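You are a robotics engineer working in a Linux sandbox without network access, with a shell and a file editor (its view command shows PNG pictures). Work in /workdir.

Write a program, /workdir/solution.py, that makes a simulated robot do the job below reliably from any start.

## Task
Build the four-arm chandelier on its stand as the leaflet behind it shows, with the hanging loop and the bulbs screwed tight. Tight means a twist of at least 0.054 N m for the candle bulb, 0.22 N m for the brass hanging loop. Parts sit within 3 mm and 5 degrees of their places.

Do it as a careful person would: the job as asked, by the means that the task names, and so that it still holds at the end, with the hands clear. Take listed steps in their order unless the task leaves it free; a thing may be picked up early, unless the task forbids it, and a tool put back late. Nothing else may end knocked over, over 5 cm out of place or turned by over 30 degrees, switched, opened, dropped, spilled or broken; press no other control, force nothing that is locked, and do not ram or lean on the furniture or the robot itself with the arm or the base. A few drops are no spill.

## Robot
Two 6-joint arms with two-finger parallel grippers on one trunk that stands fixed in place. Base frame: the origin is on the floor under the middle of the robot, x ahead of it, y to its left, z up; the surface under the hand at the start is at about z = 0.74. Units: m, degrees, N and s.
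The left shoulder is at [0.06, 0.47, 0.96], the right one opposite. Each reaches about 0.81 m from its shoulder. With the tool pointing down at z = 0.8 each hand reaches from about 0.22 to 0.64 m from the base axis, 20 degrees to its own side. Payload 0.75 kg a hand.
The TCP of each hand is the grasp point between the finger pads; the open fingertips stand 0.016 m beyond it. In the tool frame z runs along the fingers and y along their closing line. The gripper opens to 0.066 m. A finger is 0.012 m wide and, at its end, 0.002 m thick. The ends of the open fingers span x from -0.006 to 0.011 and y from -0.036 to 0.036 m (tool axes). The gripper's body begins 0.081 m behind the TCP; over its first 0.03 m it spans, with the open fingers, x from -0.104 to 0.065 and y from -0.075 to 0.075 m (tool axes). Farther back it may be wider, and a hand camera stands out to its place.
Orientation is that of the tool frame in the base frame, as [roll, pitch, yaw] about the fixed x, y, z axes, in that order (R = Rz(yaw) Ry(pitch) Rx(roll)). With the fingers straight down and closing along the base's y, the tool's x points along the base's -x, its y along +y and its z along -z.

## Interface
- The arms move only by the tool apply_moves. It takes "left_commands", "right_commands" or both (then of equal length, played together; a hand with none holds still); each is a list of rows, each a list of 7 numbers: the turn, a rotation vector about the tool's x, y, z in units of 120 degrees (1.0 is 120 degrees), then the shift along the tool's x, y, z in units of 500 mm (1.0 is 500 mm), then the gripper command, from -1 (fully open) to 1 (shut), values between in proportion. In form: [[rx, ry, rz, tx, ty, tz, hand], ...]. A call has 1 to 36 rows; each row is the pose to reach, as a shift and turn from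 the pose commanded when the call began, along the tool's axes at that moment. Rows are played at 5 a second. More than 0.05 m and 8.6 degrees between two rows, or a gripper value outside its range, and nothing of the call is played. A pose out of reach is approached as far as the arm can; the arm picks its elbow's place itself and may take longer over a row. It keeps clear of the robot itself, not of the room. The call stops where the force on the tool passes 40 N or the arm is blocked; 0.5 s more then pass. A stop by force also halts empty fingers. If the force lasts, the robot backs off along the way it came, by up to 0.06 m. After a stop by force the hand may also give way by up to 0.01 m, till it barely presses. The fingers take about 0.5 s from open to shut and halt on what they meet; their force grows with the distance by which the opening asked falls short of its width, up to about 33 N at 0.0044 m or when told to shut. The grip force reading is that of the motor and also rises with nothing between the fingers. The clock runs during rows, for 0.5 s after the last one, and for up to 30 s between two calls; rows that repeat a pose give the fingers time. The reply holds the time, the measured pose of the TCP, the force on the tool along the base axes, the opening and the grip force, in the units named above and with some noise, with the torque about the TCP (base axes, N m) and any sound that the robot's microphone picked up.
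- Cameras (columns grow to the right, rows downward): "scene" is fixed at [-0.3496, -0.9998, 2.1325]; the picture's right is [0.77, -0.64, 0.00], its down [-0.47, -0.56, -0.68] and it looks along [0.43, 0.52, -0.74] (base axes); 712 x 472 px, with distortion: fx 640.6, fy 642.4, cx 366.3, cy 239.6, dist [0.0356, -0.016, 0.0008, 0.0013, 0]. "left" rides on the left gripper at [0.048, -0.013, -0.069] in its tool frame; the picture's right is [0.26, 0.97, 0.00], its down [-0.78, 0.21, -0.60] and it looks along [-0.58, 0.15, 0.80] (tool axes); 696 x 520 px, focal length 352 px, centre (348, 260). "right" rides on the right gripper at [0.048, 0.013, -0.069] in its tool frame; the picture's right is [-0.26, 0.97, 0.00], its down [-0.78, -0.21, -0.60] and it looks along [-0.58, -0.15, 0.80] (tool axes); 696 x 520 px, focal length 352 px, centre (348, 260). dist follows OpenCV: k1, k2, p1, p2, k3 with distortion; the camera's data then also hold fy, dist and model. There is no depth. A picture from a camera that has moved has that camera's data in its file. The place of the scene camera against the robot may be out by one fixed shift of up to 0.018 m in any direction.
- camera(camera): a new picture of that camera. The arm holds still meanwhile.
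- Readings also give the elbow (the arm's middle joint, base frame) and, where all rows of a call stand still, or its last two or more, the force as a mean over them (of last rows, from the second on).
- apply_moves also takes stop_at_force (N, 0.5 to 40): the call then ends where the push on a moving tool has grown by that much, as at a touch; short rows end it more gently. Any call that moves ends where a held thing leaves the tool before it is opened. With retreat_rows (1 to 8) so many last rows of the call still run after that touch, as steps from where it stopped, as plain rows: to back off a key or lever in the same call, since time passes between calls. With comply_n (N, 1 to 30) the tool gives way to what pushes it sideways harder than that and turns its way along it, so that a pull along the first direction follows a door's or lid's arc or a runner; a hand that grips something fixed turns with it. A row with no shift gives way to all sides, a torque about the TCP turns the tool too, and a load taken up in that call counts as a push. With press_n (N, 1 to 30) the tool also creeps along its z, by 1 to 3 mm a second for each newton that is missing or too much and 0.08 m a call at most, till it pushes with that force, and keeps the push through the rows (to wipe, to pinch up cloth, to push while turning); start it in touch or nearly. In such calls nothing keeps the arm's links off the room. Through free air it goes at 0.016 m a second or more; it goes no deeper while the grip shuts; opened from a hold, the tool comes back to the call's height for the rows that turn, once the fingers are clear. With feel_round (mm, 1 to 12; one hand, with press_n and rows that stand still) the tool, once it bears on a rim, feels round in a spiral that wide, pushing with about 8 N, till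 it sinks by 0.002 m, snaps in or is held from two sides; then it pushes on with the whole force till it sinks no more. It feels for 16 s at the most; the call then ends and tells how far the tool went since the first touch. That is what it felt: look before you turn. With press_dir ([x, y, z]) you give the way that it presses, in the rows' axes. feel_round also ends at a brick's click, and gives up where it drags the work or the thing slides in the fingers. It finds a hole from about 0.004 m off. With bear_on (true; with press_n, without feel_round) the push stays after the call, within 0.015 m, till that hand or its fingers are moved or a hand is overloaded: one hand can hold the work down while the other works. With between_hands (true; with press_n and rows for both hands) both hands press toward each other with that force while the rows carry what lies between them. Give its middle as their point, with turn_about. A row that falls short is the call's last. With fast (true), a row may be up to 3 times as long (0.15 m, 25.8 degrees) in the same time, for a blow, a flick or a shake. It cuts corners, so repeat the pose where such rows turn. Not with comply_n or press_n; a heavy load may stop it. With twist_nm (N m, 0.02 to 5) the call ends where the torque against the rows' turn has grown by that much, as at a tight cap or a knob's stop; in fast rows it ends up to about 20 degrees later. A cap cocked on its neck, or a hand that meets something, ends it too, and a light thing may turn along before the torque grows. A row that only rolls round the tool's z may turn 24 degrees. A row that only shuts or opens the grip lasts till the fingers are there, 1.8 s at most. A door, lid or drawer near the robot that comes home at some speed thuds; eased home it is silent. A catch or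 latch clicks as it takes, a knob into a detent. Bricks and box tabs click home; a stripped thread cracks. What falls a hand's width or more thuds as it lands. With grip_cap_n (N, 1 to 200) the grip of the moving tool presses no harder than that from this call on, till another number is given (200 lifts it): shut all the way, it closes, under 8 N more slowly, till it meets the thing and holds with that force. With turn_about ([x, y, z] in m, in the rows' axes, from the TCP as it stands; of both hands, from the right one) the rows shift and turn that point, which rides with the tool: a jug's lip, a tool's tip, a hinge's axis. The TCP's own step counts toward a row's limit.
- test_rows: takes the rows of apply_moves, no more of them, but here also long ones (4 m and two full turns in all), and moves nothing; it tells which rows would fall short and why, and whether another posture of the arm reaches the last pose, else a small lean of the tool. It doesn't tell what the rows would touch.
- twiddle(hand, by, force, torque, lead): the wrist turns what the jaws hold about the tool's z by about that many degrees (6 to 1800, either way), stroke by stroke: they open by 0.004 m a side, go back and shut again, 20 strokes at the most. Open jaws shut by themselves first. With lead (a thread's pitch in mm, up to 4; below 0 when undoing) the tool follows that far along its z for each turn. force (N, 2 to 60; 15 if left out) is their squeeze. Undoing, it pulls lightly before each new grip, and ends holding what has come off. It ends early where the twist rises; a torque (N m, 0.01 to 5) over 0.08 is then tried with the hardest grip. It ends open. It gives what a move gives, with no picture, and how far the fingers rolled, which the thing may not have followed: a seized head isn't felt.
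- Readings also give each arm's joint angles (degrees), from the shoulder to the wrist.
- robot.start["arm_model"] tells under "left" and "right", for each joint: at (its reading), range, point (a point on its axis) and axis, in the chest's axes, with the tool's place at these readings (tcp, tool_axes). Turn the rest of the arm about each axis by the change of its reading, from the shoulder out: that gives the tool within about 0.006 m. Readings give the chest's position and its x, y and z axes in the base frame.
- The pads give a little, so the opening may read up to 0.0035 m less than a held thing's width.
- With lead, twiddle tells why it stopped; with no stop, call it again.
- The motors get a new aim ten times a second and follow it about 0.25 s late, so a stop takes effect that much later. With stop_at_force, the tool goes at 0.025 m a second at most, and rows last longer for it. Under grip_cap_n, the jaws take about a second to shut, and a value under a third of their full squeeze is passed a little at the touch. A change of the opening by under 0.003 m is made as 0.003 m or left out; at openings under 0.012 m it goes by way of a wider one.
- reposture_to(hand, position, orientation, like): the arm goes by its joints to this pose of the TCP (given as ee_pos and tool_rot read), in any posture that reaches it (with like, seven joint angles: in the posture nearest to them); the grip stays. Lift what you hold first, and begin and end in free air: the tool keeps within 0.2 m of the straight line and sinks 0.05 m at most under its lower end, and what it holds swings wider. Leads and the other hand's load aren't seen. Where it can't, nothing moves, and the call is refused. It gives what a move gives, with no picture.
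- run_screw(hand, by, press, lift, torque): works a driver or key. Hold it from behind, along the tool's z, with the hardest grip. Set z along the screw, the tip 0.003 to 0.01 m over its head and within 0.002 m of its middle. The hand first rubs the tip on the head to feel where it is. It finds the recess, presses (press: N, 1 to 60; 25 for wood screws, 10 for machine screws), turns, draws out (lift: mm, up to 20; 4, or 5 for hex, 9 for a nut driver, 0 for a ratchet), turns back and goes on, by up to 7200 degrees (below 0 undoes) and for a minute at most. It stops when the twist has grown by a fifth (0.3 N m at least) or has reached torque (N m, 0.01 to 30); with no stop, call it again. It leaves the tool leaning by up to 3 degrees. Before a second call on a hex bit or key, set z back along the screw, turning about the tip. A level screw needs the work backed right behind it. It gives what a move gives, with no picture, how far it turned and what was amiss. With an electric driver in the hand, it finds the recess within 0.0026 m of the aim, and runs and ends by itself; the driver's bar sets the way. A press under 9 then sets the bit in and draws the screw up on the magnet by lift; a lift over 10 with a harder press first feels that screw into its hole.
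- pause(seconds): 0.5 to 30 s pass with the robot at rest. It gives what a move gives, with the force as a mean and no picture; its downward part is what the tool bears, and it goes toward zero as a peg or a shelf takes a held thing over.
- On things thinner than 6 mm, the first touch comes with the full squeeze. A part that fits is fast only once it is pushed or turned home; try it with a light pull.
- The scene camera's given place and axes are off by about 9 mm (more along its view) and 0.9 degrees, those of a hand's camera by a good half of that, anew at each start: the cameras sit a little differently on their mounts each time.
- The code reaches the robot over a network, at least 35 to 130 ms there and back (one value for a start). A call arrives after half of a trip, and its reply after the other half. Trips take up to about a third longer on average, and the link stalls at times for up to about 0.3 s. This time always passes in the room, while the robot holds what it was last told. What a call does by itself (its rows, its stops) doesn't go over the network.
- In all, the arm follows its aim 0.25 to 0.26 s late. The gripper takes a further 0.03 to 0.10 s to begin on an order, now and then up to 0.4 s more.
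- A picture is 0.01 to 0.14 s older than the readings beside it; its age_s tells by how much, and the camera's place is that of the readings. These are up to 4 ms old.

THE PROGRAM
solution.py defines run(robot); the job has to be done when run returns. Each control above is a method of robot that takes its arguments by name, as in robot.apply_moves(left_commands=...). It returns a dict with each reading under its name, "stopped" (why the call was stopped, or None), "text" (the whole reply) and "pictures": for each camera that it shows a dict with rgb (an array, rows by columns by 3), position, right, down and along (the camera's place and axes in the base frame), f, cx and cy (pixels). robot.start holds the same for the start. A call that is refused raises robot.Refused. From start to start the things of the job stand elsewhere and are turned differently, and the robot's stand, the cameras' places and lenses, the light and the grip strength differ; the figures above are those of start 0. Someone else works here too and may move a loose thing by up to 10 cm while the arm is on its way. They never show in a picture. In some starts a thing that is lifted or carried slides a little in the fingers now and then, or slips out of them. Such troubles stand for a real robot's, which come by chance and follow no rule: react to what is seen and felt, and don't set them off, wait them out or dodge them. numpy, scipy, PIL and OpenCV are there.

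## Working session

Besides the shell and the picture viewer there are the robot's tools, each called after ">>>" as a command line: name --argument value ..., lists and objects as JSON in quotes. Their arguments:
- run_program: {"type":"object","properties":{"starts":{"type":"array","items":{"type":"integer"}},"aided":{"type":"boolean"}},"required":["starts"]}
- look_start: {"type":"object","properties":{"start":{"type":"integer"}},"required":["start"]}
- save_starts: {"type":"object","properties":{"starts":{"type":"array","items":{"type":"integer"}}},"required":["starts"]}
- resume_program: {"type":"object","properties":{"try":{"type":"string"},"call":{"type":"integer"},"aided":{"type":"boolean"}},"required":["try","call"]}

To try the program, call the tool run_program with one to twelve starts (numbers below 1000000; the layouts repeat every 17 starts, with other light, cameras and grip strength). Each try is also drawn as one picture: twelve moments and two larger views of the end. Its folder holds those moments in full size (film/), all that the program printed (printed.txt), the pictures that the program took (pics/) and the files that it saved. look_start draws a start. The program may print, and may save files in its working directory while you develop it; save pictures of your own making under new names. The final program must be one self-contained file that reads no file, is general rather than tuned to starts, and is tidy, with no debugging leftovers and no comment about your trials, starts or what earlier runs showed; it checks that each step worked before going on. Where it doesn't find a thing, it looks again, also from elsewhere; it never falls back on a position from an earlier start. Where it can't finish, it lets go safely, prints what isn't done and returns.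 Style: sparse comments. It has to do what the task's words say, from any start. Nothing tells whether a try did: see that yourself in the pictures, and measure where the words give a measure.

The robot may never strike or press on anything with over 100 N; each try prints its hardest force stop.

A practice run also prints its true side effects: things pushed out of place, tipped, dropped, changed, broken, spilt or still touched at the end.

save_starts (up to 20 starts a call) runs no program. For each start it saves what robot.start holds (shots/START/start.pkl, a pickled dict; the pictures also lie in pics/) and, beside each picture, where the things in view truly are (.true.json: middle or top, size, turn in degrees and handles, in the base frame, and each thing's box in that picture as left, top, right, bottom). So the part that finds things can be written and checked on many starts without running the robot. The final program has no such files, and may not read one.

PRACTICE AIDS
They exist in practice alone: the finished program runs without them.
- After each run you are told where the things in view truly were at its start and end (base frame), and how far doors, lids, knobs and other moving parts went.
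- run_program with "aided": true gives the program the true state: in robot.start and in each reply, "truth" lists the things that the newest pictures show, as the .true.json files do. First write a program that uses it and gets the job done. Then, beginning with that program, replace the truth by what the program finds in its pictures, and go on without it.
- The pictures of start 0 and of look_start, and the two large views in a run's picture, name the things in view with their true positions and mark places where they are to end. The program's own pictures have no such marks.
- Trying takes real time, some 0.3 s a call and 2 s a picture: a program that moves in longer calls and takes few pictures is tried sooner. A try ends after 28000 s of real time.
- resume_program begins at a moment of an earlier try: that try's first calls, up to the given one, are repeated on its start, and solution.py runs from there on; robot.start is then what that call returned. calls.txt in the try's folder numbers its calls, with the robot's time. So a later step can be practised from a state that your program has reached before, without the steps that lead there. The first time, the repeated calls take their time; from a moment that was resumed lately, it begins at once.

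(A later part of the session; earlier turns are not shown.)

```bash
cd /workdir; cat tmp/drop.py; wc -l dev/s*.py; cat tmp/ev.py tmp/tr.py
```

```text
CAP=330
DROPS=[('arm',0,1),('arm',0,3),('arm',.5,2),('arm',.6,4),('bulb',0,1),('bulb',.5,2),('loop',0,1),('sleeve',.5,1),('pan',.5,2),('plate',.5,1),('bead',.5,1),('baluster',.4,1)]
for _k in range(99):
    try: os.mkdir(f'/workdir/tmp/claims/{_k}');break
    except FileExistsError: pass
DROP=list(DROPS[_k%12])
def _drop(job,hand):
    note('PRINT','FORCED DROP',DROP[0],DROP[1]);DROP[0]=None
    hand.jaws(min(hand.gape+.004,OPEN));hand.jaws(0);job.feel(hand)
def _due(job,hand): return hand.load and hand.load.kind==DROP[0] and getattr(job,'prepared',0) and job.count(DROP[0])+1==DROP[2]
def _pick(self,hand,part,G,width):
    Job.pick(self,hand,part,G,width)
    if _due(self,hand) and not DROP[1]: _drop(self,hand)
def _travel(self,hand,T):
    if _due(self,hand) and DROP[1] and not hand.partner.load:
        self.park(hand.partner);path=self.room(hand,partner=True).route(hand.joints_for(T))
        if path is not None: hand.follow(path[:int(len(path)*DROP[1])]);_drop(self,hand)
    Job.travel(self,hand,T)
DevJob.pick,DevJob.travel=_pick,_travel
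    86 dev/s00_head.py
   201 dev/s10_solids.py
    64 dev/s15_parts.py
    48 dev/s20_kin.py
    95 dev/s30_pic.py
   374 dev/s40_world.py
   326 dev/s50_find.py
   161 dev/s60_hand.py
   228 dev/s70_plan.py
   446 dev/s80_job.py
   425 dev/s85_job.py
    57 dev/shapes_dev.py
  2511 total
import sys,re
run=sys.argv[1]
for s in sys.argv[2:]:
    print('==',s);out=[];last=None
    for l in open(f'runs/{run}_start{s}/log.txt'):
        m=re.match(r'\[\s*(\d+) #(\d+)\] (.*)',l)
        if not m: continue
        n,t=m.group(2),m.group(3)
        if t.startswith('CHECKPOINT'):
            k=t[11:].replace('mount ','')
            if k!=last: out.append(f'{n}:{k}');last=k
        elif t.startswith('PRINT'): out.append(f'{n}!'+t[6:].replace('Trying again: ','').replace('the ','').rstrip('.')[:34])
        elif t.startswith('STOP') and 'twist' not in t: out.append(f'{n}#STOP')
        elif t.startswith('SOUND'): out.append(f'{n}#'+t[6:26])
        elif t.startswith('set down'): out.append(f'{n}#setdown')
        elif t.startswith('MISSING') and not (out and out[-1].startswith(n+'?')): out.append(f'{n}?'+t[8:])
    print(' | '.join(out))
import pickle,sys,re,numpy as np,os
# log lines with the true body pose
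run,s,a,b=sys.argv[1],sys.argv[2],int(sys.argv[3]),int(sys.argv[4])
d=f'runs/{run}_start{s}'
L={n:r for n,_,_,r in pickle.load(open(d+'/log.pkl','rb'))} if os.path.exists(d+'/log.pkl') else {}
X=os.environ.get('X','look|settle|CHECK');K=os.environ.get('K','body');last=None
for l in open(d+'/log.txt'):
    m=re.match(r'\[\s*(\d+) #(\d+)\] (.*)',l)
    if not m or not a<=int(m.group(2))<=b or re.search(X,m.group(3)): continue
    n=int(m.group(2));t=re.sub(r'(\d\.\d{3})\d',r'\1',re.sub(r' +',' ',m.group(3)))[:int(os.environ.get('W',110))]
    tr=' '.join(f"{np.round(np.array(x['centre'])*1000).astype(int).tolist()} y{x['yaw']:.0f} t{x['tilt']}" for x in L.get(n,{}).get('truth',[]) if re.search(K,x['name']))
    print(n,t,'   <<'+tr if tr!=last and tr else '');last=tr or last
```

```bash
cd /workdir; python tmp/ev.py 033 204 210 212 213 215 216 220 205 208 | sed -E 's/( \| [0-9]+!pan cannot be moved out of way)+/ | pan-cannot-move/g'
```

```text
== 204
28:body | 30!bead is not where it was | 81:room | 95:arm 0 | 127:arm 1 | 179:arm 2 | 220:arm 3 | 262:plate 0 | 283:baluster 0 | 309:bead 0 | 330:loop 0 | 356!loop has slid in fingers | 467!loop does not go on | 577#STOP | 591!loop does not go on | 665:pan 0 | 690:pan 1 | 718:pan 2 | 743:pan 3 | 761:sleeve 0 | 772!FORCED DROP sleeve 0.5000 | 775!sleeve slipped out of fingers | 796:sleeve 1 | 819:sleeve 2 | 838:sleeve 3 | 856!no sleeve can be picked up | 862!no sleeve can be picked up | 868!no sleeve can be picked up | 874!no sleeve can be picked up | 880!no sleeve can be picked up | 886!no sleeve can be picked up | 892!no sleeve can be picked up | 892!Giving up: next sleeve cannot be f | 892:end | 893!Not done: 1 x sleeve not fitted; 4
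== 210
28:body | 71:room | 71:arm 0 | 79!FORCED DROP arm 0 | 82!arm slipped out of fingers | 133:arm 1 | 173:arm 2 | 216:arm 3 | 277:plate 0 | 302:baluster 0 | 331:bead 0 | 366:loop 0 | 467:pan 0 | 492:pan 1 | 518:pan 2 | 545:pan 3 | 563!no pan can be picked up | 581!no pan can be picked up | 587!no pan can be picked up | 593!no pan can be picked up | 600!no pan can be picked up | 606!no pan can be picked up | 612!no pan can be picked up | 619!Giving up: next pan cannot be fitt | 619:end | 620!Not done: 1 x pan not fitted; 4 x 
== 212
55:body | 103:room | 117:arm 0 | 162:arm 1 | 205:arm 2 | 251:arm 3 | 295:plate 0 | 303!FORCED DROP plate 0.5000 | 306!plate slipped out of fingers | 312?plate | 318?plate | 342?plate | 368?plate | 394?plate | 394!Giving up: next plate is nowhere t | 394:end | 395!Not done: 1 x plate not fitted; 1 
== 213
53:body | 122:room | 164:arm 0 | 216:arm 1 | 226#setdown | 228!arm slipped out of fingers | 271:arm 2 | 285#STOP | 288!arm is stuck | 295?arm | 301?arm | 307?arm | 313?arm | 338?arm | 364?arm | 390?arm | 439:arm 3 | 446?arm | 452?arm | 477?arm | 503?arm | 529?arm | 529!Giving up: next arm is nowhere to  | 529:end | 530!Not done: 1 x arm not fitted; 1 x 
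== 215
28:body | 30!pan is not where it was | 95#STOP | 119:room | 119:arm 0 | 176:arm 1 | 229:arm 2 | 270:arm 3 | 284#STOP | 287!arm is stuck | 336:plate 0 | 363:baluster 0 | 388:bead 0 | 398!FORCED DROP bead 0.5000 | 401!bead slipped out of fingers | 407?bead | 413?bead | 439?bead | 465?bead | 491?bead | 491!Giving up: next bead is nowhere to | 491:end | 492!Not done: 1 x bead not fitted; 1 x
== 216
28?pan | 54?pan | 54:body | 88:room | pan-cannot-move | 116:arm 0 | 171:arm 1 | 212:arm 2 | 222!other hand cannot take arm | 226!arm has moved | 229!arm slipped out of fingers | 272:arm 3 | 278?arm | 284?arm | 318!no arm can be picked up | 324?arm | 330?arm | 397:plate 0 | 422:baluster 0 | 447:bead 0 | 449!bead is not where it was | 455?bead | 461?bead | 487?bead | 513?bead | 537?bead | 537!Giving up: next bead is nowhere to | 537:end | 538!Not done: 1 x bead not fitted; 1 x
== 220
51:body | 67:room | 95:arm 0 | 124:arm 1 | 176:arm 2 | 219:arm 3 | 264:plate 0 | 288:baluster 0 | 300!baluster was not gripped well | 332:bead 0 | 356:loop 0 | 440:pan 0 | 467:pan 1 | 489:pan 2 | 513:pan 3 | 537:sleeve 0 | 562:sleeve 1 | 580:sleeve 2 | 606:sleeve 3 | 630:bulb 0 | 673:bulb 1 | 684!FORCED DROP bulb 0.5000 | 687!bulb slipped out of fingers | 732:bulb 2 | 774:bulb 3 | 781?bulb | 787?bulb | 813?bulb | 837?bulb | 863?bulb | 863!Giving up: next bulb is nowhere to | 863:end | 864!Not done: 1 x bulb not fitted
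== 205
28?baluster | 89:body | 129#STOP | 145#STOP | 169:room | 169:arm 0 | 210:arm 1 | 266:arm 2 | 275!FORCED DROP arm 0 | 278!arm slipped out of fingers | 337:arm 3 | 382:plate 0 | 406:baluster 0 | 424:bead 0 | 454:loop 0 | 554:pan 0 | 574:pan 1 | 596:pan 2 | 622:pan 3 | 648:sleeve 0 | 672:sleeve 1 | 697:sleeve 2 | 727:sleeve 3 | 749:bulb 0 | 793:bulb 1 | 839:bulb 2 | 885:bulb 3 | 935:end | 937!The chandelier is built
== 208
28?pan | 54:body | 84!what was taken for a pan is someth | 91?plate | 98?pan | 105?pan | 142:room | 142:arm 0 | 198:arm 1 | 207!FORCED DROP arm 0.5000 | 210!arm slipped out of fingers | 252:arm 2 | 294:arm 3 | 349:plate 0 | 375:baluster 0 | 402:bead 0 | 405!bead is not where it was | 435:loop 0 | 522:pan 0 | 547:pan 1 | 571:pan 2 | 595:pan 3 | 620:sleeve 0 | 644:sleeve 1 | 670:sleeve 2 | 672!sleeve is not where it was | 691:sleeve 3 | 721:bulb 0 | 764:bulb 1 | 812:bulb 2 | 852:bulb 3 | 894:end | 896!The chandelier is built
```

```bash
cd /workdir; cat dev/s85_job.py
```

```text
class Job(Handling):
    """Decides what to do next, from where the parts are."""

    def __init__(self, robot):
        super().__init__(robot)
        self.fitted, self.berth, self.seats, self.faults = {}, None, {}, []
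        arms = [part for part in self.world.parts if part.kind == "arm"]
        for kind, (point, top) in SEATS.items():
            T, entry = pose(np.array(point) * MM), (top - point[2]) * MM
            if kind == "arm":
                self.seats[kind] = [Place(self.body, pose(R=rz(a)) @ T, entry, True) for a in (0, 90, 180, 270)]
            else:
                self.seats[kind] = [Place(parent, T, entry, True) for parent in (arms if point[0] else [self.body])]

    def loose(self):
        return [part for part in self.world.things(self.tray, self.body) if part not in self.fitted]

    def ghosts(self, kind):
        """The chandelier as it will be when parts of this kind are fitted, and the way of the body to its berth."""
        B, found = self.body.pose(), []
        bodies = [spun(B, B[:3, 3], self.turn_due())]
        if self.berth is not None:
            found = [("body", pose(point)) for point in np.linspace(B[:3, 3], self.berth, 5)]
            bodies = [pose(self.berth, rz(a) @ B[:3, :3]) for a in (0, 45)]
        for B, name in product(bodies, list(SEATS)[:list(SEATS).index(kind) + 1]):
            for k, seat in enumerate(self.seats[name]):
                found.append((name, B @ (seat.T if seat.parent is self.body else self.seats["arm"][k].T @ seat.T)))
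        return found

    def spots(self, part, room, rest):
        """Free places where a part can rest for a while, upright or not, and how cramped they are."""
        step = 0.045 if rest or part.kind == "arm" else 0.0225
        points = np.vstack([grid((-0.135, -0.36), (0.14, 0.3), step),
                            grid((-0.14, -0.52), (0.09, -0.425), step) + UP * (TABLE - TRAY)])
        R = rests(part.kind)[rest]
        low = pose(-UP * (part.shape.hull @ R[2]).min() - R @ part.shape.middle * [1, 1, 0], R) if rest else np.eye(4)
        T = (pose(points)[:, None] @ twins("pan")[::3 if rest else 24] @ low).reshape(-1, 4, 4)
        X = apply(self.tray.pose() @ T, part.shape.studs)
        places = [Place(self.tray, t) for t in T[np.ptp(self.world.ground(X), axis=1) == 0]]
        if part.kind == "bulb" and not rest:
            places += [Place(self.tray, pose((x * MM, -0.3353, 0)), 14.5 * MM) for x in COLUMNS]
        if part.kind == "arm" and not rest:
            places = [Place(self.tray, pose((x * MM, 0.36, 0), rz(-90)), 17 * MM) for x in COLUMNS]
        T, entries = np.array([place.pose() for place in places]), np.array([place.entry for place in places])
        column = np.hstack([apply(T, part.shape.studs) + UP * h for h in (3 * MM, 0.04)])
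        gaps = room.gap(column + np.outer(entries, UP)[:, None], 0.0)
        bare = self.room(room.hand, without=self.world.parts, snug=[]).gap(column + UP * 2 * MM, 4 * MM) > 0
        cost = 1 - ramp(gaps, 0.008, 0.025) + (entries == 0) * (part.kind == "bulb") * 1.5
        good = (gaps > 0.008) & (bare | (entries > 0)) & (norm(T[:, :3, 3] - part.pose()[:3, 3]) > 0.015)
        return [place for place, ok in zip(places, good) if ok], cost[good]

    def direct(self, hand, part, holds, widths, seats):
        room = self.room(hand, without=[part], snug=[self.body, *self.fitted])
        costs, ways = room.puts(part.kind, holds, widths, seats)
        costs += 2.5 * (hand is self.left and part.kind == "arm")
        return costs.min(1), [partial(self.fit, hand, *ways[k]) for k in costs.argmin(1)]

    def wanted(self, hand, part, seats):
        """What it costs to fit a part with each of its grips."""
        holds, widths = grips(part.kind)
        cost = unease(part.kind, holds)
        easy = cost < 1.5
        if seats:
            cost[easy] = self.direct(hand, part, holds[easy], widths[easy], seats)[0]
        return np.where(easy, cost, np.inf)

    def relay(self, hand, part, holds, widths, seats, rest=0, any_grip=False):
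        """Putting a part down where it can be taken better: by the right hand, or an arm by the left."""
        kind, taker = part.kind, self.left if part.kind == "arm" else self.right
        later = self.room(taker, without=[part], snug=[], ghosts=self.ghosts(kind))
        now = self.room(hand, without=[part], snug=[])
        spots, cramped = self.spots(part, later, rest)
        wanted = self.wanted(self.right, part, seats)
        if kind == "arm":
            wanted = passes(kind, *grips(kind), wanted)[0].min((1, 2))
        if any_grip:
            wanted = np.minimum(wanted, 1 + (lean(grips(kind)[0] @ pose(R=DOWN)) / 45).clip(0, 2) ** 2)
        usable = np.isfinite(wanted)
        best, moves = np.full(len(holds), np.inf), [None] * len(holds)
        if not spots or not usable.any():
            return best, moves

        def costs(chosen, collide):
            places = [spots[k] for k in chosen]
            T = np.array([place.pose() for place in places])
            takes = later.takes(kind, *(a[usable] for a in grips(kind)), T, collide)[0].min(2) + wanted[usable]
            puts, ways = now.puts(kind, holds, widths, places, collide)
            value = takes.min(1) + cramped[chosen] + norm(T[:, :3, 3] - part.pose()[:3, 3])
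            return puts.reshape(len(holds), len(places), -1) + value[:, None], ways

        centres = np.array([spot.pose()[:3, 3] for spot in spots])
        rough = np.concatenate([costs(k, False)[0].min((0, 2)) for k in np.array_split(range(len(spots)), len(spots) // 10 + 1)])
        rough += 2 * (1 - ramp(norm(centres - (self.body.pose()[:3, 3] if self.berth is None else self.berth)), 0.14, 0.24))
        for count in range(16):
            if np.isinf(rough.min()) or count >= 3 and best.min() < 1.5 + count / 4:
                break
            k = rough.argmin()
            rough += 0.5 * (norm(centres - centres[k]) < 0.04)
            rough[k] = np.inf
            cost, ways = costs([k], True)
            for i in np.flatnonzero(cost.min((1, 2)) < best):
                best[i], moves[i] = cost[i].min(), partial(self.put, hand, *ways[cost[i].argmin()])
        return best, moves

    def handover(self, hand, part, holds, widths, seats):
        wanted = self.wanted(self.right, part, seats)
        if hand is self.right:
            wanted = passes(part.kind, *grips(part.kind), wanted)[0].min((1, 2)) + 2
            wanted = np.minimum(wanted, self.wanted(self.left, part, seats))
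        costs, G = passes(part.kind, holds, widths, wanted)
        return costs.min((1, 2)), [partial(self.meet, hand, cost.ravel(), G.reshape(-1, 4, 4), seats) for cost in costs]

    def choose(self, part, offers, seats):
        """The cheapest next move; offers give for each hand the costs, holds and widths that are to be had."""
        tiers = [(0, self.direct), (0.6 if part.kind == "arm" else 7, self.handover)] if seats else []
        tiers += [(6 if part.kind == "arm" else 3, self.relay), (8, partial(self.relay, any_grip=True))]
        tiers += [(9, partial(self.relay, rest=k, any_grip=True)) for k in range(1, len(rests(part.kind)))]
        tiers.sort(key=lambda tier: tier[0])
        best = (np.inf, None, None, None)
        for (toll, tier), (hand, (costs, holds, widths)) in product(tiers, offers.items()):
            k = np.flatnonzero(costs + toll + 0.5 < best[0])
            if len(k):
                onward, moves = tier(hand, part, holds[k], widths[k], seats)
                total = costs[k] + onward + toll
                if total.min() < best[0]:
                    best = total.min(), hand, k[total.argmin()], moves[total.argmin()]
        return best

    def fetch(self, parts, seats, hands=None):
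        """Picks up that one of the parts which is easiest to take on from there; False if none can be."""
        best = (np.inf,)
        for part in sorted(parts, key=lambda part: norm(part.middle() - self.body.middle())):
            (holds, widths), offers, poses = grips(part.kind), {}, {}
            for hand in hands or self.hands[::-1]:
                room = self.room(hand, snug=[part], partner=bool(hand.partner.load))
                costs, G = room.takes(part.kind, holds, widths, levelled(part.kind, part.pose()))
                offers[hand], poses[hand] = (costs.min(1), holds, widths), G[np.arange(len(G)), costs.argmin(1)]
            cost, hand, k, move = self.choose(part, offers, seats)
            if cost < best[0]:
                best = cost, hand, part, poses[hand][k], widths[k]
                note("plan", part.kind, hand.side, "cost", cost, "take", offers[hand][0][k], "grip", k, move.func.__name__)
            if best[0] < (4 if part.kind == "arm" else 2.5):
                break
        if np.isfinite(best[0]):
            self.pick(*best[1:])
        return np.isfinite(best[0])

    def deliver(self, hand, seats):
        part = hand.load
        offer = np.zeros(1), inv(part.value)[None], np.array([hand.load_width + 1.5 * MM])
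        hand.tries += 1
        cost, _, _, move = self.choose(part, {hand: offer}, seats if hand.tries <= 4 else [])
        note("deliver", part.kind, hand.side, cost, move and move.func.__name__)
        if move is None or hand.tries > 6:
            self.set_down(hand)
            raise Trouble(f"the {part.kind} cannot be brought to its place as it is held")
        move()

    def fit(self, hand, place, twin, drop):
        part = hand.load
        if not self.put(hand, place, twin, drop):
            if part.kind == "arm":
                raise Trouble("the arm does not go home")
            self.faults.append(f"a {part.kind} does not go home")
        self.fitted[part] = place

    def meet(self, giver, costs, G, seats):
        """Holds the load out where the other hand can take it, and has it taken."""
        part, taker, count = giver.load, giver.partner, 3000
        chosen = np.argsort(costs)[:min(8, np.isfinite(costs).sum())]
        tilts = self.rng.normal(size=(count, 3)) * [1, 1, 0] * self.rng.choice([0.05, 0.3, 1.5], (count, 1))
        R = Rotation.from_rotvec(tilts).as_matrix() @ rz(self.rng.uniform(0, 360, count))
        T = pose(self.rng.uniform((0.28, -0.1, 0.84), (0.5, 0.25, 1.0), (count, 3)) - R @ part.shape.middle, R)
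        total, picks = 4 * (T[:, 2, 3] - TRAY) + lean(T) / 60, np.arange(count)
        for collide in (False, True):
            P, Q = T[picks] @ inv(part.value), T[picks, None] @ G[chosen]
            cost = total[picks] + self.room(giver).effort([P, backed(P, 0.04)], giver.width + SPARE, 0.0, collide)
            slopes = np.where(lean(Q @ pose(R=DOWN)) < 75, costs[chosen], np.inf)
            cost += self.room(taker, without=[part]).effort([Q, backed(Q, 0.05)], OPEN, slopes, collide).min(1)
            cost += 3 * (1 - ramp(self.room(giver).gap(apply(T[picks], part.shape.studs), 0.0), 0.01, 0.025))
            picks, least = picks[np.argsort(cost)[:150]], cost.min()
        note("meet", least, T[picks[0], :3, 3], lean(T[picks[0]]))
        if np.isinf(least):
            raise Trouble("the hands cannot meet")
        self.travel(giver, T[picks[0]] @ inv(part.value))
        self.watch(giver)
        if not self.fetch([part], seats, [taker]):
            raise Trouble(f"the other hand cannot take the {part.kind}")

    def holder(self):
        return next((hand for hand in self.hands if hand.load), None)

    def persist(self, step, done, attempts):
        """Repeats a step until its aim is reached."""
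        for _ in range(attempts):
            try:
                if not self.body.known:
                    self.seek(["body"], 3)
                if not self.body.known:
                    raise Hopeless("the body is nowhere to be seen")
                if done():
                    return True
                step()
            except Trouble as trouble:
                print(f"Trying again: {trouble}.")
        return self.body.known and done()

    def set_aside(self, part):
        start = part.pose()[:3, 3]

        def step():
            if not part.known:
                self.seek([part.kind], 0)
            elif self.holder():
                self.deliver(self.holder(), [])
            elif not self.fetch([part], []):
                raise Trouble(f"the {part.kind} cannot be moved out of the way")

        self.persist(step, lambda: part.known and part.parent is self.tray and norm(part.pose()[:3, 3] - start) > 0.012, 5)
        if self.holder():
            self.set_down(self.holder())

    def stretch(self, points):
        """How hard it is for the right hand to stand upright over sockets at these points."""
        points = points * [1, 1, 0] + UP * (TRAY + 0.225)
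        return ((45 - self.right.joints_for(upright("right", points))[..., 2]).clip(0) / 10) ** 2

    def sockets(self):
        return np.array([apply(self.body.pose() @ seat.T, SOCKET) for seat in self.seats["arm"]])

    def in_the_way(self, part, goals):
        start, X = self.body.pose()[:3, 3], apply(part.pose(), part.shape.studs)[:, None] * [1, 1, 0] + UP * TRAY
        along = np.clip(((X - start) * (goals - start)).sum(-1) / norm(goals - start).clip(MM) ** 2, 0, 1)
        return norm(X - start - along[..., None] * (goals - start)).min(0) < 0.076 + 0.014

    def choose_berth(self):
        start = self.body.pose()[:3, 3]
        goals = apply(self.tray.pose(), grid((-0.118, -0.19), (0.06, 0.1)))
        outward = unit((goals - SHOULDER["right"]) * [1, 1, 0])
        pegs = self.room(self.right, without=self.world.parts, snug=[])
        cost = np.where(pegs.gap(goals[:, None] + Lathe.ring(60) * 0.081 + UP * 5 * MM, 2 * MM) > 0, 0, np.inf)
        cost += self.stretch(goals + 0.105 * outward) + 3 * norm(goals - start)
        cost += ((0.076 - self.world.tray_edge(goals)[0]).clip(0) / 0.02) ** 2
        for part in self.loose():
            crowding = 1 - ramp(norm((goals - part.middle())[:, :2]), 0.12, 0.22)
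            cost += 0.4 * np.maximum(self.in_the_way(part, goals), crowding)
        note("berth", goals[cost.argmin()], "from", start, "cost", cost.min())
        return goals[cost.argmin()]

    def facing(self, centre):
        """The turn of the body, when it stands here, after which no socket points away from the right shoulder."""
        return wrap(heading(centre - SHOULDER["right"]) + 45 - heading(self.body.pose()[:, 0]), 90)

    def turn_due(self):
        angle = self.facing(self.body.pose()[:3, 3])
        return angle * (abs(angle) > 12 and self.stretch(self.sockets()).max() > (1 if len(self.fitted) > 1 else 0.1))

    def berthed(self):
        centre = self.body.pose()[:3, 3]
        return self.stretch(spun(pose(self.sockets()), centre, self.facing(centre))[:, :3, 3]).max() < 0.3

    def haul(self, hand, part, moves):
        """The cost of gripping the chandelier by a part and making the moves with it, and the grip."""
        built, (holds, widths) = [self.body, *self.fitted], grips(part.kind)
        cost, G = self.room(hand, snug=built).takes(part.kind, holds, widths, part.pose())
        cost += ((62 - hand.joints_for(G)[..., 2]).clip(0) / 10) ** 2 + unease(part.kind, holds)[:, None]
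        stages = [move @ G for move in moves] + [backed(moves[-1] @ G, 0.03)]
        cost = self.room(hand, without=built).effort(stages, gape(part.kind, widths[:, None]), cost)
        hold, twin = np.unravel_index(cost.argmin(), cost.shape)
        return cost.min(), G[hold, twin], widths[hold]

    def bring_body(self):
        """Slides the body, too heavy to lift, to where the right hand reaches straight down to all four sockets."""
        self.berth = self.choose_berth()
        for part in self.loose() * 2:
            if part.known and self.in_the_way(part, self.berth[None])[0]:
                self.set_aside(part)
        B, berth, self.berth = self.body.pose(), self.berth, None
        angle = self.facing(berth)
        motion, best = np.r_[berth - B[:3, 3], UP * angle * DEG], (np.inf,)

        def moves(share, count):
            return np.array([nudged(B, motion * share * (k + 1) / count) @ inv(B) for k in range(count)])

        for hand, share in product(self.hands, (1, 0.5)):
            cost, G, width = self.haul(hand, self.body, moves(share, 4))
            best = min(best, (cost + 8 * (1 - share), hand, G, width, share), key=lambda entry: entry[0])
        if np.isinf(best[0]):
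            raise Trouble("the body cannot be reached")
        _, hand, G, width, share = best
        note("drag", best[0], hand.side, lean(G @ pose(R=DOWN)), "turn", angle, "yaw to be", heading(B[:, 0]) + angle)
        self.grasp(hand, self.body, G, width)
        B = pose(self.body.pose()[:3, 3])
        path = moves(share, int(norm(motion[:3]) / 0.006 + abs(angle) / 4) + 1) @ hand.pose()
        if hand.follow(hand.joints_for(path), learn=False):
            lag = (path[-1] - hand.pose())[:3, 3] * [1, 1, 0]
            note("lag", lag)
            hand.play([shifted(hand.command, lag * min(0.8, 0.015 / norm(lag).clip(MM)) * k / 3) for k in (1, 2, 3, 3)])
        self.body.put(pose(self.body.pose()[:3, 3] * [1, 1, 0] + UP * TRAY), spread(3, 3))
        self.let_go(hand)
        self.body.lose()

    def swing(self, angle):
        """Turns the chandelier by the end of an arm, since its round stem slips in the fingers."""
        B, best = self.body.pose(), (np.inf,)
        studs = np.vstack([apply(part.pose(), part.shape.studs) for part in self.fitted])
        tops = {arm: part for part in self.fitted for arm in part.carriers() if arm.kind == "arm"}.values()
        for turn in angle + np.sign(angle) * np.array([LAG, -90 - LAG]):
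            moves = spun(np.eye(4), B[:3, 3], np.linspace(0, turn, 9))
            if self.room(self.right, without=[self.body, *self.fitted]).gap(apply(moves, studs), 0.0).min() > 6 * MM:
                for hand, part in product(self.hands, [part for part in tops if part.kind != "bulb"]):
                    cost, G, width = self.haul(hand, part, moves[2::2])
                    best = min(best, (cost + abs(turn) / 30, hand, part, G, width, turn), key=lambda entry: entry[0])
        if np.isinf(best[0]):
            raise Trouble("the chandelier cannot be turned")
        _, hand, part, G, width, turn = best
        note("swing", best[0], hand.side, part.kind, "turn", turn, "from", heading(B[:, 0]), "at", B[:3, 3])
        rest, parent = part.value, part.parent
        try:
            self.grasp(hand, part, G, width)
            start, B = hand.pose(), self.body.pose()
            path = spun(shifted(start, -1.5 * MM * UP), B[:3, 3], np.linspace(0, turn, int(abs(turn) / 2.5) + 2))
            hand.follow(hand.joints_for(path[1:]), learn=False)
            move = hand.pose() @ inv(start)
            self.body.put(pose((*(move @ B)[:2, 3], B[2, 3]), rz(heading(move[:, 0])) @ B[:3, :3]), spread((2, 2, 0.1), 0.1))
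            self.body.loosen(spread(0, (0, 0, 10)), hand.pose()[:3, 3])
        finally:
            part.put(rest, spread(0.6, 0.5), parent)
        for part in self.fitted:
            part.loosen(spread(0.4, (0.4, 0.4, 1)))
        self.let_go(hand)
        for option in islice(self.viewpoints(self.body.middle()), 2):
            view = self.view_from(*option)
            self.world.absorb(view)
            note("swung", self.body.pose()[:3, 3], heading(self.body.pose()[:, 0]))
            if not self.locate(view):
                self.body.lose()
                break

    def make_room(self):
        """Moves away the parts that could not be picked up from under or beside the growing chandelier."""
        for part in sorted(self.loose(), key=lambda part: norm(part.middle() - self.body.middle())):
            if part.known and part.kind != "arm" and norm((part.middle() - self.body.middle())[:2]) < 0.25:
                ghosts = self.ghosts(part.kind)
                T = levelled(part.kind, part.pose())
                others = [other for other in self.loose() if list(SEATS).index(other.kind) < list(SEATS).index(part.kind)]
                costs = [self.room(hand, without=others, snug=[part], ghosts=ghosts).takes(part.kind, *grips(part.kind), T)[0]
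                         for hand in self.hands]
                column = np.vstack([apply(T, part.shape.studs) + UP * h for h in (0.02, 0.05)])
                gap = self.room(self.right, without=self.world.things(), snug=[], ghosts=ghosts).gap(column, 0.0)
                note("room", part.kind, np.min(costs), gap)
                if np.min(costs) > 2 or gap < 0.008:
                    self.set_aside(part)

    def uncover(self, part):
        """Clears the way to a part that cannot be picked up."""
        B = self.body.pose()
        offset = (part.middle() - B[:3, 3])[:2]
        angle = wrap(heading(offset) + 45 - heading(B[:, 0]), 90)
        gaps = {other: norm(other.middle() - part.middle()) for other in self.loose() if other.kind not in (part.kind, "arm")}
        if self.fitted and norm(offset) < 0.2 and abs(angle) > 10:
            self.swing(angle)
        elif min(gaps.values(), default=1) < 0.1:
            self.set_aside(min(gaps, key=gaps.get))

    def mount(self, kind):
        seats = [seat for seat in self.seats[kind] if seat not in self.fitted.values()]
        parts = [part for part in self.loose() if part.kind == kind]
        if self.holder():
            self.deliver(self.holder(), seats if self.holder().load.kind == kind else [])
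        elif not parts:
            self.seek([kind], 3)
            if not any(part.kind == kind for part in self.loose()):
                raise Hopeless(f"the next {kind} is nowhere to be seen")
        elif not self.fetch(parts, seats):
            with suppress(Trouble):
                self.uncover(parts[self.rng.integers(len(parts))])
            for part in parts:
                part.lose()
            raise Trouble(f"no {kind} can be picked up")

    def count(self, kind):
        return sum(part.kind == kind for part in self.fitted)

    def prepare(self):
        if not self.tray.known:
            self.survey()
        self.seek(list(COUNTS), 1)
        holders = apply(self.tray.pose(), np.array([(x * MM, 0.36, 0) for x in COLUMNS]))
        for part in self.loose():
            if part.kind == "arm" and lean(part.pose()) < 30 and norm(holders - part.pose()[:3, 3]).min() > 0.012:
                self.set_aside(part)
        self.persist(self.bring_body, self.berthed, 4)
        self.make_room()

    def assemble(self):
        for kind in SEATS:
            for count in range(COUNTS[kind]):
                if self.fitted:
                    self.persist(lambda: self.swing(self.turn_due()), lambda: not self.turn_due(), 2)
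                if not self.persist(partial(self.mount, kind), lambda: self.count(kind) > count, 14):
                    raise Hopeless(f"the next {kind} cannot be fitted")

    def finish(self):
        for hand in sorted(self.hands, key=lambda hand: hand.load is None):
            for step in (partial(self.deliver, seats=[]), self.set_down, self.park):
                try:
                    if hand.load or step == self.park:
                        step(hand)
                except Trouble as trouble:
                    print(f"While clearing away: {trouble}.")
        self.faults += [f"{COUNTS[kind] - self.count(kind)} x {kind} not fitted" for kind in SEATS if self.count(kind) < COUNTS[kind]]
        print("Not done: " + "; ".join(self.faults) + "." if self.faults else "The chandelier is built.")


def run(robot):
    job = Job(robot)
    try:
        job.prepare()
        job.assemble()
    except (Hopeless, Trouble, robot.Refused) as trouble:
        print(f"Giving up: {trouble}.")
    job.finish()
```

```bash
cd /workdir; cat dev/s80_job.py
```

```text
# ---------------------------------------------------------------- the job

# In the leaflet's order: where a part rests in the frame of the body or an arm, and the height of its guide's top.
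SEATS = {"arm": ((29, 0, 64.4), 87.3), "plate": ((0, 0, 87.7), 193), "baluster": ((0, 0, 99.7), 193),
         "bead": ((0, 0, 151.7), 193), "loop": ((0, 0, 189.4), 193), "pan": ((91.1, 0, 38.4), 83.4),
         "sleeve": ((91.1, 0, 41.3), 83.4), "bulb": ((91.1, 0, 70.9), 83.4)}
THREAD = 7.8 * MM
SQUEEZE = {"bulb": 15}
# Degrees run in briskly, degrees a step from there on, the rise of the twist that ends a stroke, and the reading
# at which a part is tight with room for the wrist's friction.
TWISTS = {"loop": (1700, 5, 0.12, 0.38), "bulb": (980, 2.5, 0.06, 0.2)}
# An arm goes in with its socket high and against the outer wall of its slot: the other way round it wedges.
PITCH, OUTWARD = 1.5, 0.8 * MM
# Degrees by which the chandelier stays behind a hand that turns it.
LAG = 8
# Places of the tool with their yaw and tilt, from which the whole tray and the table round it are seen.
SURVEY = {"left": [((0.42, 0.40, 1.04), -80, -5), ((0.30, 0.30, 1.05), 0, -5), ((0.46, 0.30, 1.04), 10, 0),
                   ((0.36, 0.12, 1.03), 60, -10), ((0.42, 0.10, 1.02), -20, 10), ((0.30, 0.05, 1.04), -10, -5)],
          "right": [((0.42, -0.50, 1.04), 80, -8), ((0.30, -0.42, 1.05), -5, -5), ((0.48, -0.40, 1.04), 0, 0),
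                    ((0.40, -0.22, 1.03), -65, -10), ((0.45, -0.16, 1.02), 20, 12), ((0.30, -0.13, 1.05), 10, -5)]}


def note(*words):
    pass


def upright(side, points):
    """Poses of the tool that point straight down and face away from the shoulder."""
    return pose(points, rz(heading(points - SHOULDER[side])) @ DOWN)


def grid(low, high, step=5 * MM):
    return np.mgrid[low[0]:high[0]:step, low[1]:high[1]:step, 0:1].reshape(3, -1).T


class Eyes:
    """Moves the hands through free air and keeps the world up to date."""

    def __init__(self, robot):
        self.world = World()
        self.body, self.tray = self.world.body, self.world.tray
        self.left, self.right = self.hands = [Hand(robot, self.world.belief, side) for side in SHOULDER]
        self.left.partner, self.right.partner = self.right, self.left
        self.rng = np.random.default_rng(0)
        self.home = {h: upright(h.side, np.array([0.25, -0.42 * MIRROR[h.side], 1.06])) for h in self.hands}

    def room(self, hand, **options):
        return Room(self.world, hand, **options)

    def travel(self, hand, T):
        if not hand.partner.load and T is not self.home[hand]:
            self.park(hand.partner)
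        if not hand.exact:
            hand.anchor()
        goal = hand.joints_for(T)
        path = self.room(hand, partner=True).route(goal)
        if path is None:
            self.withdraw(hand)
            path = self.room(hand, partner=True).route(goal)
        if path is None or not hand.follow(path):
            hand.shunned.append(goal)
            self.withdraw(hand)
            raise Trouble("the way is blocked")
        self.feel(hand)

    def park(self, hand):
        if norm(twist_between(hand.pose(), self.home[hand])[:3]) > 0.05:
            self.travel(hand, self.home[hand])

    def withdraw(self, hand):
        """Backs out of a tight place along the freest straight line."""
        T = hand.pose()
        inward = unit((SHOULDER[hand.side] - T[:3, 3]) * [1, 1, 0])
        ways = unit(np.array([-T[:3, 2], UP - T[:3, 2], UP, inward / 2 - T[:3, 2], inward + UP, inward, -T[:3, 0], T[:3, 0]]))
        steps = np.vstack([ways * length for length in (0.05, 0.03, 0.012)])
        q = hand.joints_for(shifted(T, steps[:, None] * np.linspace(0.1, 1, 8)[:, None]))
        gaps = self.room(hand, partner=True).gap(*hand.balls(q, hand.width, hand.load))
        cost = ((1 - gaps / 0.008).clip(0) ** 2).max(1) - 15 * gaps[:, -1] + np.arange(len(steps)) * 0.04
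        hand.slide(shifted(T, steps[(cost + np.minimum(strain(q).max(1) / 5, 9)).argmin()]), 0.015, learn=False)

    def feel(self, hand):
        if hand.load and hand.width < hand.load_width - 4 * MM:
            part, hand.load = hand.load, None
            part.lose()
            hand.jaws(hand.gape)
            raise Trouble(f"the {part.kind} slipped out of the fingers")

    def viewpoints(self, point, distances=(0.25, 0.33)):
        """Hands and poses from which a point is seen, each from another side."""
        turns = (rz(np.arange(0, 360, 20))[:, None] @ ry(np.arange(-30, 16, 15)) @ DOWN).reshape(-1, 3, 3)
        options, costs, sights = [], [], []
        for hand, distance in product(self.hands, distances):
            if not hand.load:
                sight = turns @ unit(np.array([-0.42, -0.11 * MIRROR[hand.side], 0.9]))
                T = pose(point - sight * distance - turns @ hand.mount[:3, 3], turns)
                room = self.room(hand, partner=bool(hand.partner.load))
                blocked = room.gap(point - sight[:, None] * np.linspace(0.06, distance, 20)[:, None], 0.0) < 0.01
                costs.append(room.effort([T], OPEN, blocked + 3 * distance + 2 * norm(T[:, :3, 3] - hand.pose()[:3, 3])))
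                options += [(hand, t) for t in T]
                sights.append(sight)
        costs, sights = np.concatenate(costs), np.vstack(sights)
        costs += self.rng.random(len(costs)) * 0.3
        while np.isfinite(costs.min()):
            best = costs.argmin()
            yield options[best]
            costs += 3 * ramp(sights @ sights[best], 0.8, 1)

    def view_from(self, hand, T):
        hand.asked = OPEN
        self.travel(hand, T)
        return hand.look()

    def find(self, views, points):
        """Looks for all parts that are not known; what is found shows better where the cameras were."""
        known, doubtful = None, [part for part in self.world.parts if not part.known and part.kind in RIVALS]
        for attempt in range(3):
            if known != self.world.things():
                known = self.world.things()
                for view in views:
                    self.world.absorb(view)
                for part in doubtful * (attempt == 1):
                    part.known = False
                Finder(self.world, views).find(self.world.parts, points)

    def survey(self, jitter=0.0):
        views = {hand: [] for hand in self.hands}
        for hand in self.hands:
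            for point, yaw, tilt in SURVEY[hand.side]:
                stray = self.rng.normal(size=3) * jitter
                T = pose(point + stray * [0.03, 0.03, 0], rz(yaw + 25 * stray[2]) @ ry(-tilt) @ DOWN)
                if not hand.load and self.room(hand).effort([T[None]], OPEN)[0] < 4:
                    views[hand].append(self.view_from(hand, T))
        ordered = [view for pair in zip_longest(*views.values()) for view in pair if view]
        if not self.tray.known:
            self.tray.put(pose((0.48, -0.07, TRAY)), spread((50, 40, 0.01), (0.001, 0.001, 1.5)))
            for hand in self.hands:
                hand.cast = colour_cast(views[hand])
            for view in ordered:
                self.world.absorb(view, tray_hint(view, self.tray))
            for view in ordered:
                self.world.absorb(view)
        self.find(ordered, apply(self.tray.pose(), grid((-0.21, -0.56), (0.29, 0.5))))

    def seek(self, kinds, surveys):
        """Looks for the parts of these kinds that are not known: round their last places, then everywhere."""
        def missing():
            return [part for part in self.world.parts if not part.known and part.kind in kinds]

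        for part in missing():
            for reach in (0.12, 0.2):
                if not part.known and part.last is not None:
                    point = part.last * [1, 1, 0] + UP * (TRAY + (0.09 if part is self.body else 0.02))
                    views = [self.view_from(*option) for option in islice(self.viewpoints(point), 3)]
                    self.find(views, point + grid((-reach, -reach), (reach, reach)))
            part.confirmed = part.known
        for _ in range(surveys):
            if missing():
                self.survey(1.0)


class Handling(Eyes):
    """Takes parts and puts them down, watching each step."""

    def grasp(self, hand, part, G, width):
        hold, giver = inv(part.pose()) @ G, part.parent if part.parent in self.hands else None
        hand.asked = hand.gape = gape(part.kind, width)
        self.travel(hand, backed(G, 0.045))
        plays = [spread(1, 1.5), spread(4, 5)] if giver else [spread((1.5, 1.5, 0), (0, 0, 2)), spread((8, 8, 0), (0, 0, 10))]
        view = hand.look()
        support = self.world.spot(view, part, plays)
        moved, G = twist_between(G, part.pose() @ hold), part.pose() @ hold
        note("grasp", part.kind, "support", support, "moved", moved)
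        if giver:
            self.feel(giver)
        elif support < (0.25 if part.confirmed else 0.4):
            part.lose()
            raise Trouble(f"the {part.kind} is not where it was")
        elif part.kind in RIVALS and self.body not in part.carriers():
            self.identify(view, part)
        if norm(moved[:3]) > 8 * MM:
            raise Trouble(f"the {part.kind} has moved")
        if norm(twist_between(hand.pose(), backed(G, 0.045))[:3]) > 4 * MM:
            hand.slide(backed(G, 0.03))
        hand.slide(backed(G, 0.009), 0.012)
        miss = hand.settle(G, 0.8 * MM, way=G[:3, 2])
        if miss < 5 * MM:
            hand.jaws(0, grip_cap_n=SQUEEZE.get(part.kind, 200))
        note("shut", miss, "width", hand.width, "for", width)
        if miss >= 5 * MM or not -4.5 * MM < hand.width - width < 2 * MM:
            hand.shunned.append(hand.q)
            hand.jaws(hand.gape)
            self.withdraw(hand)
            if not giver:
                part.lose()
            raise Trouble(f"the {part.kind} was not gripped well")
        lag = (inv(hand.pose()) @ G)[:3, 3] * [1, 0, 1]
        part.put(shifted(inv(hold), lag), spread(0.1, 0.1), hand)
        part.loosen(spread((1, 0.25, 1), (0.7, 1.5, 1.5)), np.zeros(3))
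        hand.load, hand.load_width, hand.tries, part.confirmed = part, hand.width, 0, False
        if giver:
            self.let_go(giver)
            self.park(giver)

    def identify(self, view, part):
        """Makes sure from close by that a pan has not been taken for the plate, or the other way round."""
        part.known = False
        finder = Finder(self.world, [view])
        score, T = finder.polished(part.kind, part.pose())
        part.known = True
        if finder.lead(part.kind, T, score) < (0 if part.confirmed else 0.25 if part.kind == "plate" else 0.1):
            for other in self.world.things():
                if other.kind in RIVALS and self.body not in other.carriers():
                    other.lose()
            raise Trouble(f"what was taken for a {part.kind} is something else")

    def pick(self, hand, part, G, width):
        from_ground = part.parent not in self.hands
        self.grasp(hand, part, G, width)
        start = hand.pose()
        if from_ground and not hand.slide(shifted(start, UP * LIFT), 0.007):
            self.feel(hand)
            hand.slide(start, learn=False)
            hand.shunned.append(hand.q)
            self.abandon(hand)
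            raise Trouble(f"the {part.kind} is stuck")
        self.watch(hand)

    def watch(self, hand):
        """Finds how the load lies in the fingers, also after it has slid."""
        self.feel(hand)
        part, before, view = hand.load, hand.load.value, hand.look()
        plays = [spread((0.4, 0.05, 0.4), (0.2, 0.8, 0.6)), spread((3, 0.3, 4), (1, 8, 5)), spread((4, 0.5, 5), (8, 30, 25))]
        support = self.world.spot(view, part, plays, np.zeros(3))
        note("watch", part.kind, support, twist_between(before, part.value))
        if support < 0.2:
            part.value = before
            self.set_down(hand)
            raise Trouble(f"the {part.kind} is not recognised in the fingers")
        return view

    def locate(self, view):
        """Follows the chandelier if it has been pushed; False if it is not to be seen near its place."""
        witnesses = [part for part in self.world.things() if part.kind == "arm" and part.parent is self.body] or [self.body]
        plays = [spread((3, 3, 0), (0, 0, 4)), spread((12, 12, 0), (0, 0, 15))]
        note("locate", view.agreement(witnesses))
        return view.agreement(witnesses) > 0.45 or self.world.spot(view, self.body, plays, witnesses=witnesses) >= UNSEEN

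    def sight(self, hand, place):
        """Looks at the load and at where it is to go."""
        before = hand.load.value
        if place.final:
            self.body.loosen(spread((0.3, 0.3, 0), (0, 0, 0.4)))
        view = self.watch(hand)
        if place.final and not self.locate(view):
            self.body.lose()
            raise Trouble("the body is not where it was")
        if norm(twist_between(before, hand.load.value) / spread(8, 8)) > 1:
            raise Trouble(f"the {hand.load.kind} has slid in the fingers")

    def let_go(self, hand):
        hand.load, hand.asked, hand.way = None, min(hand.gape + 0.5 * MM, OPEN), np.zeros(6)
        hand.follow([hand.q] * 3, learn=False)
        self.withdraw(hand)

    def set_down(self, hand):
        """Lowers a load, however it lies in the fingers, onto the freest spot within reach."""
        part, room = hand.load, self.room(hand, snug=[], partner=True)
        studs = apply(part.value, part.shape.studs)
        turns = pose(R=rz(np.arange(0, 360, 45))[:, None] @ ry(np.array([-45, 0, 45])) @ DOWN).reshape(-1, 4, 4)
        X = apply(turns, np.vstack([studs, UP * 0.018]))
        feet = np.c_[X[..., :2].mean(1), X[..., 2].min(1) - 3 * MM]
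        T = shifted(turns, apply(self.tray.pose(), grid((-0.12, -0.36), (0.13, 0.3), 0.04))[:, None] - feet)
        cost = 6 * (1 - ramp(room.gap(apply(T, studs), 0.0), 0, 0.025)) + 30 * (X[..., 2].mean(1) - feet[:, 2])
        cost = room.effort([T, shifted(T, UP * 0.04)], hand.width + SPARE, cost + norm(T[..., :3, 3] - hand.pose()[:3, 3]))
        note("set down", part.kind, cost.min())
        if np.isfinite(cost.min()):
            T = T.reshape(-1, 4, 4)[cost.argmin()]
            self.travel(hand, shifted(T, UP * 0.04))
            hand.slide(shifted(T, -4 * MM * UP), learn=False, stop_at_force=20)
        self.abandon(hand)

    def abandon(self, hand):
        hand.load.attach(None)
        hand.load.lose()
        self.let_go(hand)

    def put(self, hand, place, twin, drop):
        """Puts the load in a place and sees that it is there, taking hold again if it has not gone home."""
        part, place = hand.load, Place(place.parent, place.T @ twin, place.entry, place.final)
        self.travel(hand, place.tool(part, place.entry + HOVER))
        self.sight(hand, place)
        hold, width = inv(part.value), hand.load_width + 1.5 * MM
        for attempt in range(3):
            if attempt:
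                costs, G = self.room(hand).takes(part.kind, hold[None], np.array([width]), part.pose(), False)
                if np.isinf(costs.min()):
                    break
                self.grasp(hand, part, G[0, costs.argmin()], width)
            if place.entry:
                self.insert(hand, place)
            else:
                hand.slide(place.tool(part, 4 * MM))
            hand.slide(place.tool(part, drop - 3 * MM), 7 * MM, learn=False)
            self.feel(hand)
            note("down", part.kind, "height", place.height(part), "drop", drop)
            if place.final and part.kind in SCREWS:
                return self.screw(hand, place)
            part.put(place.T, spread(0.1, 0.1), place.parent)
            self.let_go(hand)
            if self.standoff(hand, part, place) < (2.5 if place.final and part.kind == "arm" else 8) * MM:
                if place.final and part.kind != "arm":
                    part.put(place.T, spread(0.6, 0.5), place.parent)
                return True
        return False

    def insert(self, hand, place):
        """Tries until the load is seen to be on its guide, and an arm to be home."""
        part, arm = hand.load, hand.load.kind == "arm"
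        probe = max(place.entry - (0.007 if arm else 0.011), -0.005)
        for attempt in range(10):
            if place.height(part) > place.entry:
                hand.slide(place.tool(part, place.entry + 8 * MM, PITCH * arm))
                self.sight(hand, place)
                aside = place.pose()[:3, 0] * OUTWARD * arm + rz(137 * attempt) @ [MM * (attempt > 1), 0, 0]
                above = shifted(place.tool(part, place.entry + 3 * MM, PITCH * arm), aside)
                miss = hand.settle(above, 0.35 * MM, tip=part.value[:3, 3])
                if miss > 6 * MM:
                    break
                hand.slide(shifted(hand.pose(), UP * (probe - place.height(part))), 3.5 * MM, learn=False)
                note("probe", part.kind, attempt, "miss", miss, "depth", place.entry - place.height(part),
                     "off", (inv(place.pose()) @ part.pose())[:2, 3], "w", hand.width - hand.load_width)
            if self.seat(hand, place) if arm else self.sunk(hand, place)[0] > min(4 * MM, place.entry / 2):
                return
            hand.slide(shifted(hand.pose(), UP * (place.entry + HOVER - place.height(part))), learn=False)
            if arm and self.sunk(hand, place)[0] > 2.5 * MM:
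                return
            part.loosen(spread((1, 0.3, 1.5), (0.7, 3, 2)), np.zeros(3))
            if place.final:
                place.parent.loosen(spread(0.4, 0.2))
        hand.shunned.append(hand.q)
        if place.final:
            self.body.lose()
        raise Trouble(f"the {part.kind} does not go on")

    def seat(self, hand, place):
        """Pushes an arm down step by step, lifting its socket where it droops; the last of the way it falls."""
        pitch, last, enough = PITCH, 0.0, place.entry - (1.8 if place.final else 7) * MM
        for _ in range(7):
            depth, droop = self.sunk(hand, place)
            if not 2.5 * MM < depth < enough or 0.014 < depth < last + 1.5 * MM:
                return depth > 2.5 * MM
            pitch, last = min(pitch + max(droop, 0), 6), depth
            height = max(place.entry - depth - 0.01, -3 * MM)
            hand.slide(shifted(place.tool(hand.load, height, pitch), place.pose()[:3, 0] * OUTWARD), 4 * MM, learn=False)
        return last > 9 * MM

    def sunk(self, hand, place):
        """How far the load is on its guide and how it droops; pressed, it gives way in the fingers."""
        self.feel(hand)
        belief, part = self.world.belief, hand.load
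        before = belief.state()
        belief.blur(hand.ids[18:], spread(1, 0.3))
        support = self.world.spot(hand.look(), part, [spread((1, 0.3, 1.5), (3, 3, 2)), spread((3, 1, 4), (8, 8, 6))], np.zeros(3))
        depth, droop = place.entry - place.height(part), (place.pose() - part.pose())[2, 0] / DEG
        note("sunk", part.kind, support, "depth", depth, "droop", droop, "off", (inv(place.pose()) @ part.pose())[:2, 3], "w", hand.width - hand.load_width)
        belief.restore(before)
        return depth * (support > 0.25), droop

    def standoff(self, hand, part, place):
        """How high above its place a part that was let go is seen."""
        rest, views = part.value, self.viewpoints(part.middle(), (0.16, 0.22))
        plays = [spread((0.5, 0.5, 4), (1, 1, 2)), spread((2, 2, 8), (4, 4, 20))]
        if not place.entry:
            plays = [spread((1, 1, 0.3), (1, 1, 4)), spread((6, 6, 0.5), (2, 2, 20))]
        for view in (self.view_from(*next(views)) if attempt else hand.look() for attempt in range(3)):
            part.put(rest, spread(0.1, 0.1), place.parent)
            support = self.world.spot(view, part, plays)
            miss = apply(part.value, part.shape.middle) - apply(rest, part.shape.middle)
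            note("rests", part.kind, support, twist_between(rest, part.value))
            steady = not place.final or self.locate(view)
            if support > 0.38 and (not place.entry or norm(miss[:2]) < 4 * MM and miss[2] > -6 * MM):
                if not steady:
                    self.body.lose()
                return miss[2]
        part.lose()
        raise Trouble(f"the {part.kind} is not where it was put")

    def screw(self, hand, place):
        """Starts the load on its thread with one wide turn, tightens it and sees that it sits there."""
        part, angles = hand.load, np.arange(8, 310, 8)
        sinking = -UP * (2 * MM + angles[:, None] / 360 * SCREWS[part.kind])
        path = hand.joints_for(shifted(spun(hand.pose(), place.pose()[:3, 3], -angles), sinking))
        path = path[np.cumsum(np.isinf(strain(path))) == 0]
        hand.follow(path, learn=False)
        self.feel(hand)
        hand.load = None
        part.put(place.T, spread(0.5, 0.5), place.parent)
        tight = self.tighten(hand, part.kind, place, 8.0 * len(path))
        rest = place.T @ pose(-UP * THREAD, rz(heading(place.pose()[:3, :3].T @ hand.pose()[:3, 0])))
        part.put(rest, spread(0.1, 0.1), place.parent)
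        self.body.loosen(spread((2, 2, 0), (0, 0, 4)))
        self.let_go(hand)
        if tight:
            view = hand.look()
            self.world.spot(view, part, [spread(0.5, (0.5, 0.5, 8))])
            if not self.locate(view):
                self.body.lose()
        else:
            self.standoff(hand, part, place)
        return tight

    def tighten(self, hand, kind, place, turned):
        """Strokes of the wrist alone, with the tool on the thread's axis, until the twist is reached."""
        brisk, step, rise, tight = TWISTS[kind]
        holds, widths = grips(kind)
        level, width = holds[unease(kind, holds).argmin(), 2, 3] - 2 * MM, widths[unease(kind, holds).argmin()]
        for stroke in range(24):
            hand.jaws(max(width + 0.015, 0.05))
            point = place.pose()[:3, 3] + UP * (level - min(turned / 360 * SCREWS[kind], THREAD))
            if not stroke or norm(point - hand.pose()[:3, 3]) > 2.5 * MM:
                with suppress(Trouble):
                    hand.settle(pose(point, rz(heading(-hand.pose()[:, 0])) @ DOWN), 0.7 * MM)
            roll = MIRROR[hand.side] * hand.q[5]
            back = 180 * ((roll + 165) // 180) if kind == "loop" else roll + 155
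            hand.roll(-back)
            hand.jaws(0, grip_cap_n=SQUEEZE.get(kind, 200))
            if not -6 * MM < hand.width - width < 4 * MM:
                note("regrip width", hand.width)
                break
            if turned > brisk + 360:
                hand.slide(shifted(hand.pose(), -2 * MM * UP), learn=False)
            start, angle = hand.q[5], 158 - roll + back
            fast = np.clip(brisk - turned, 0, angle)
            free = all(hand.roll(span, pace, twist_nm=rise) for span, pace in ((fast, 20), (angle - fast, step)) if span > 1)
            turned += abs(hand.q[5] - start)
            note("stroke", stroke, "turned", turned, "twist", hand.twist, "free", free, "off", (hand.pose()[:3, 3] - point) * 1000)
            readings = [hand.twist]
            while (not free or readings[-1] > 0.7 * tight) and abs(hand.q[5]) < 165 and len(readings) < 12:
                hand.roll(step, rest=3)
                readings.append(hand.twist)
                note("  step", hand.twist, "lag", inverse(hand.side, hand.command)[5] - hand.q[5], "q5", hand.q[5], hand.width)
                if np.mean(readings[-2:]) > tight:
                    return True
        return False
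```

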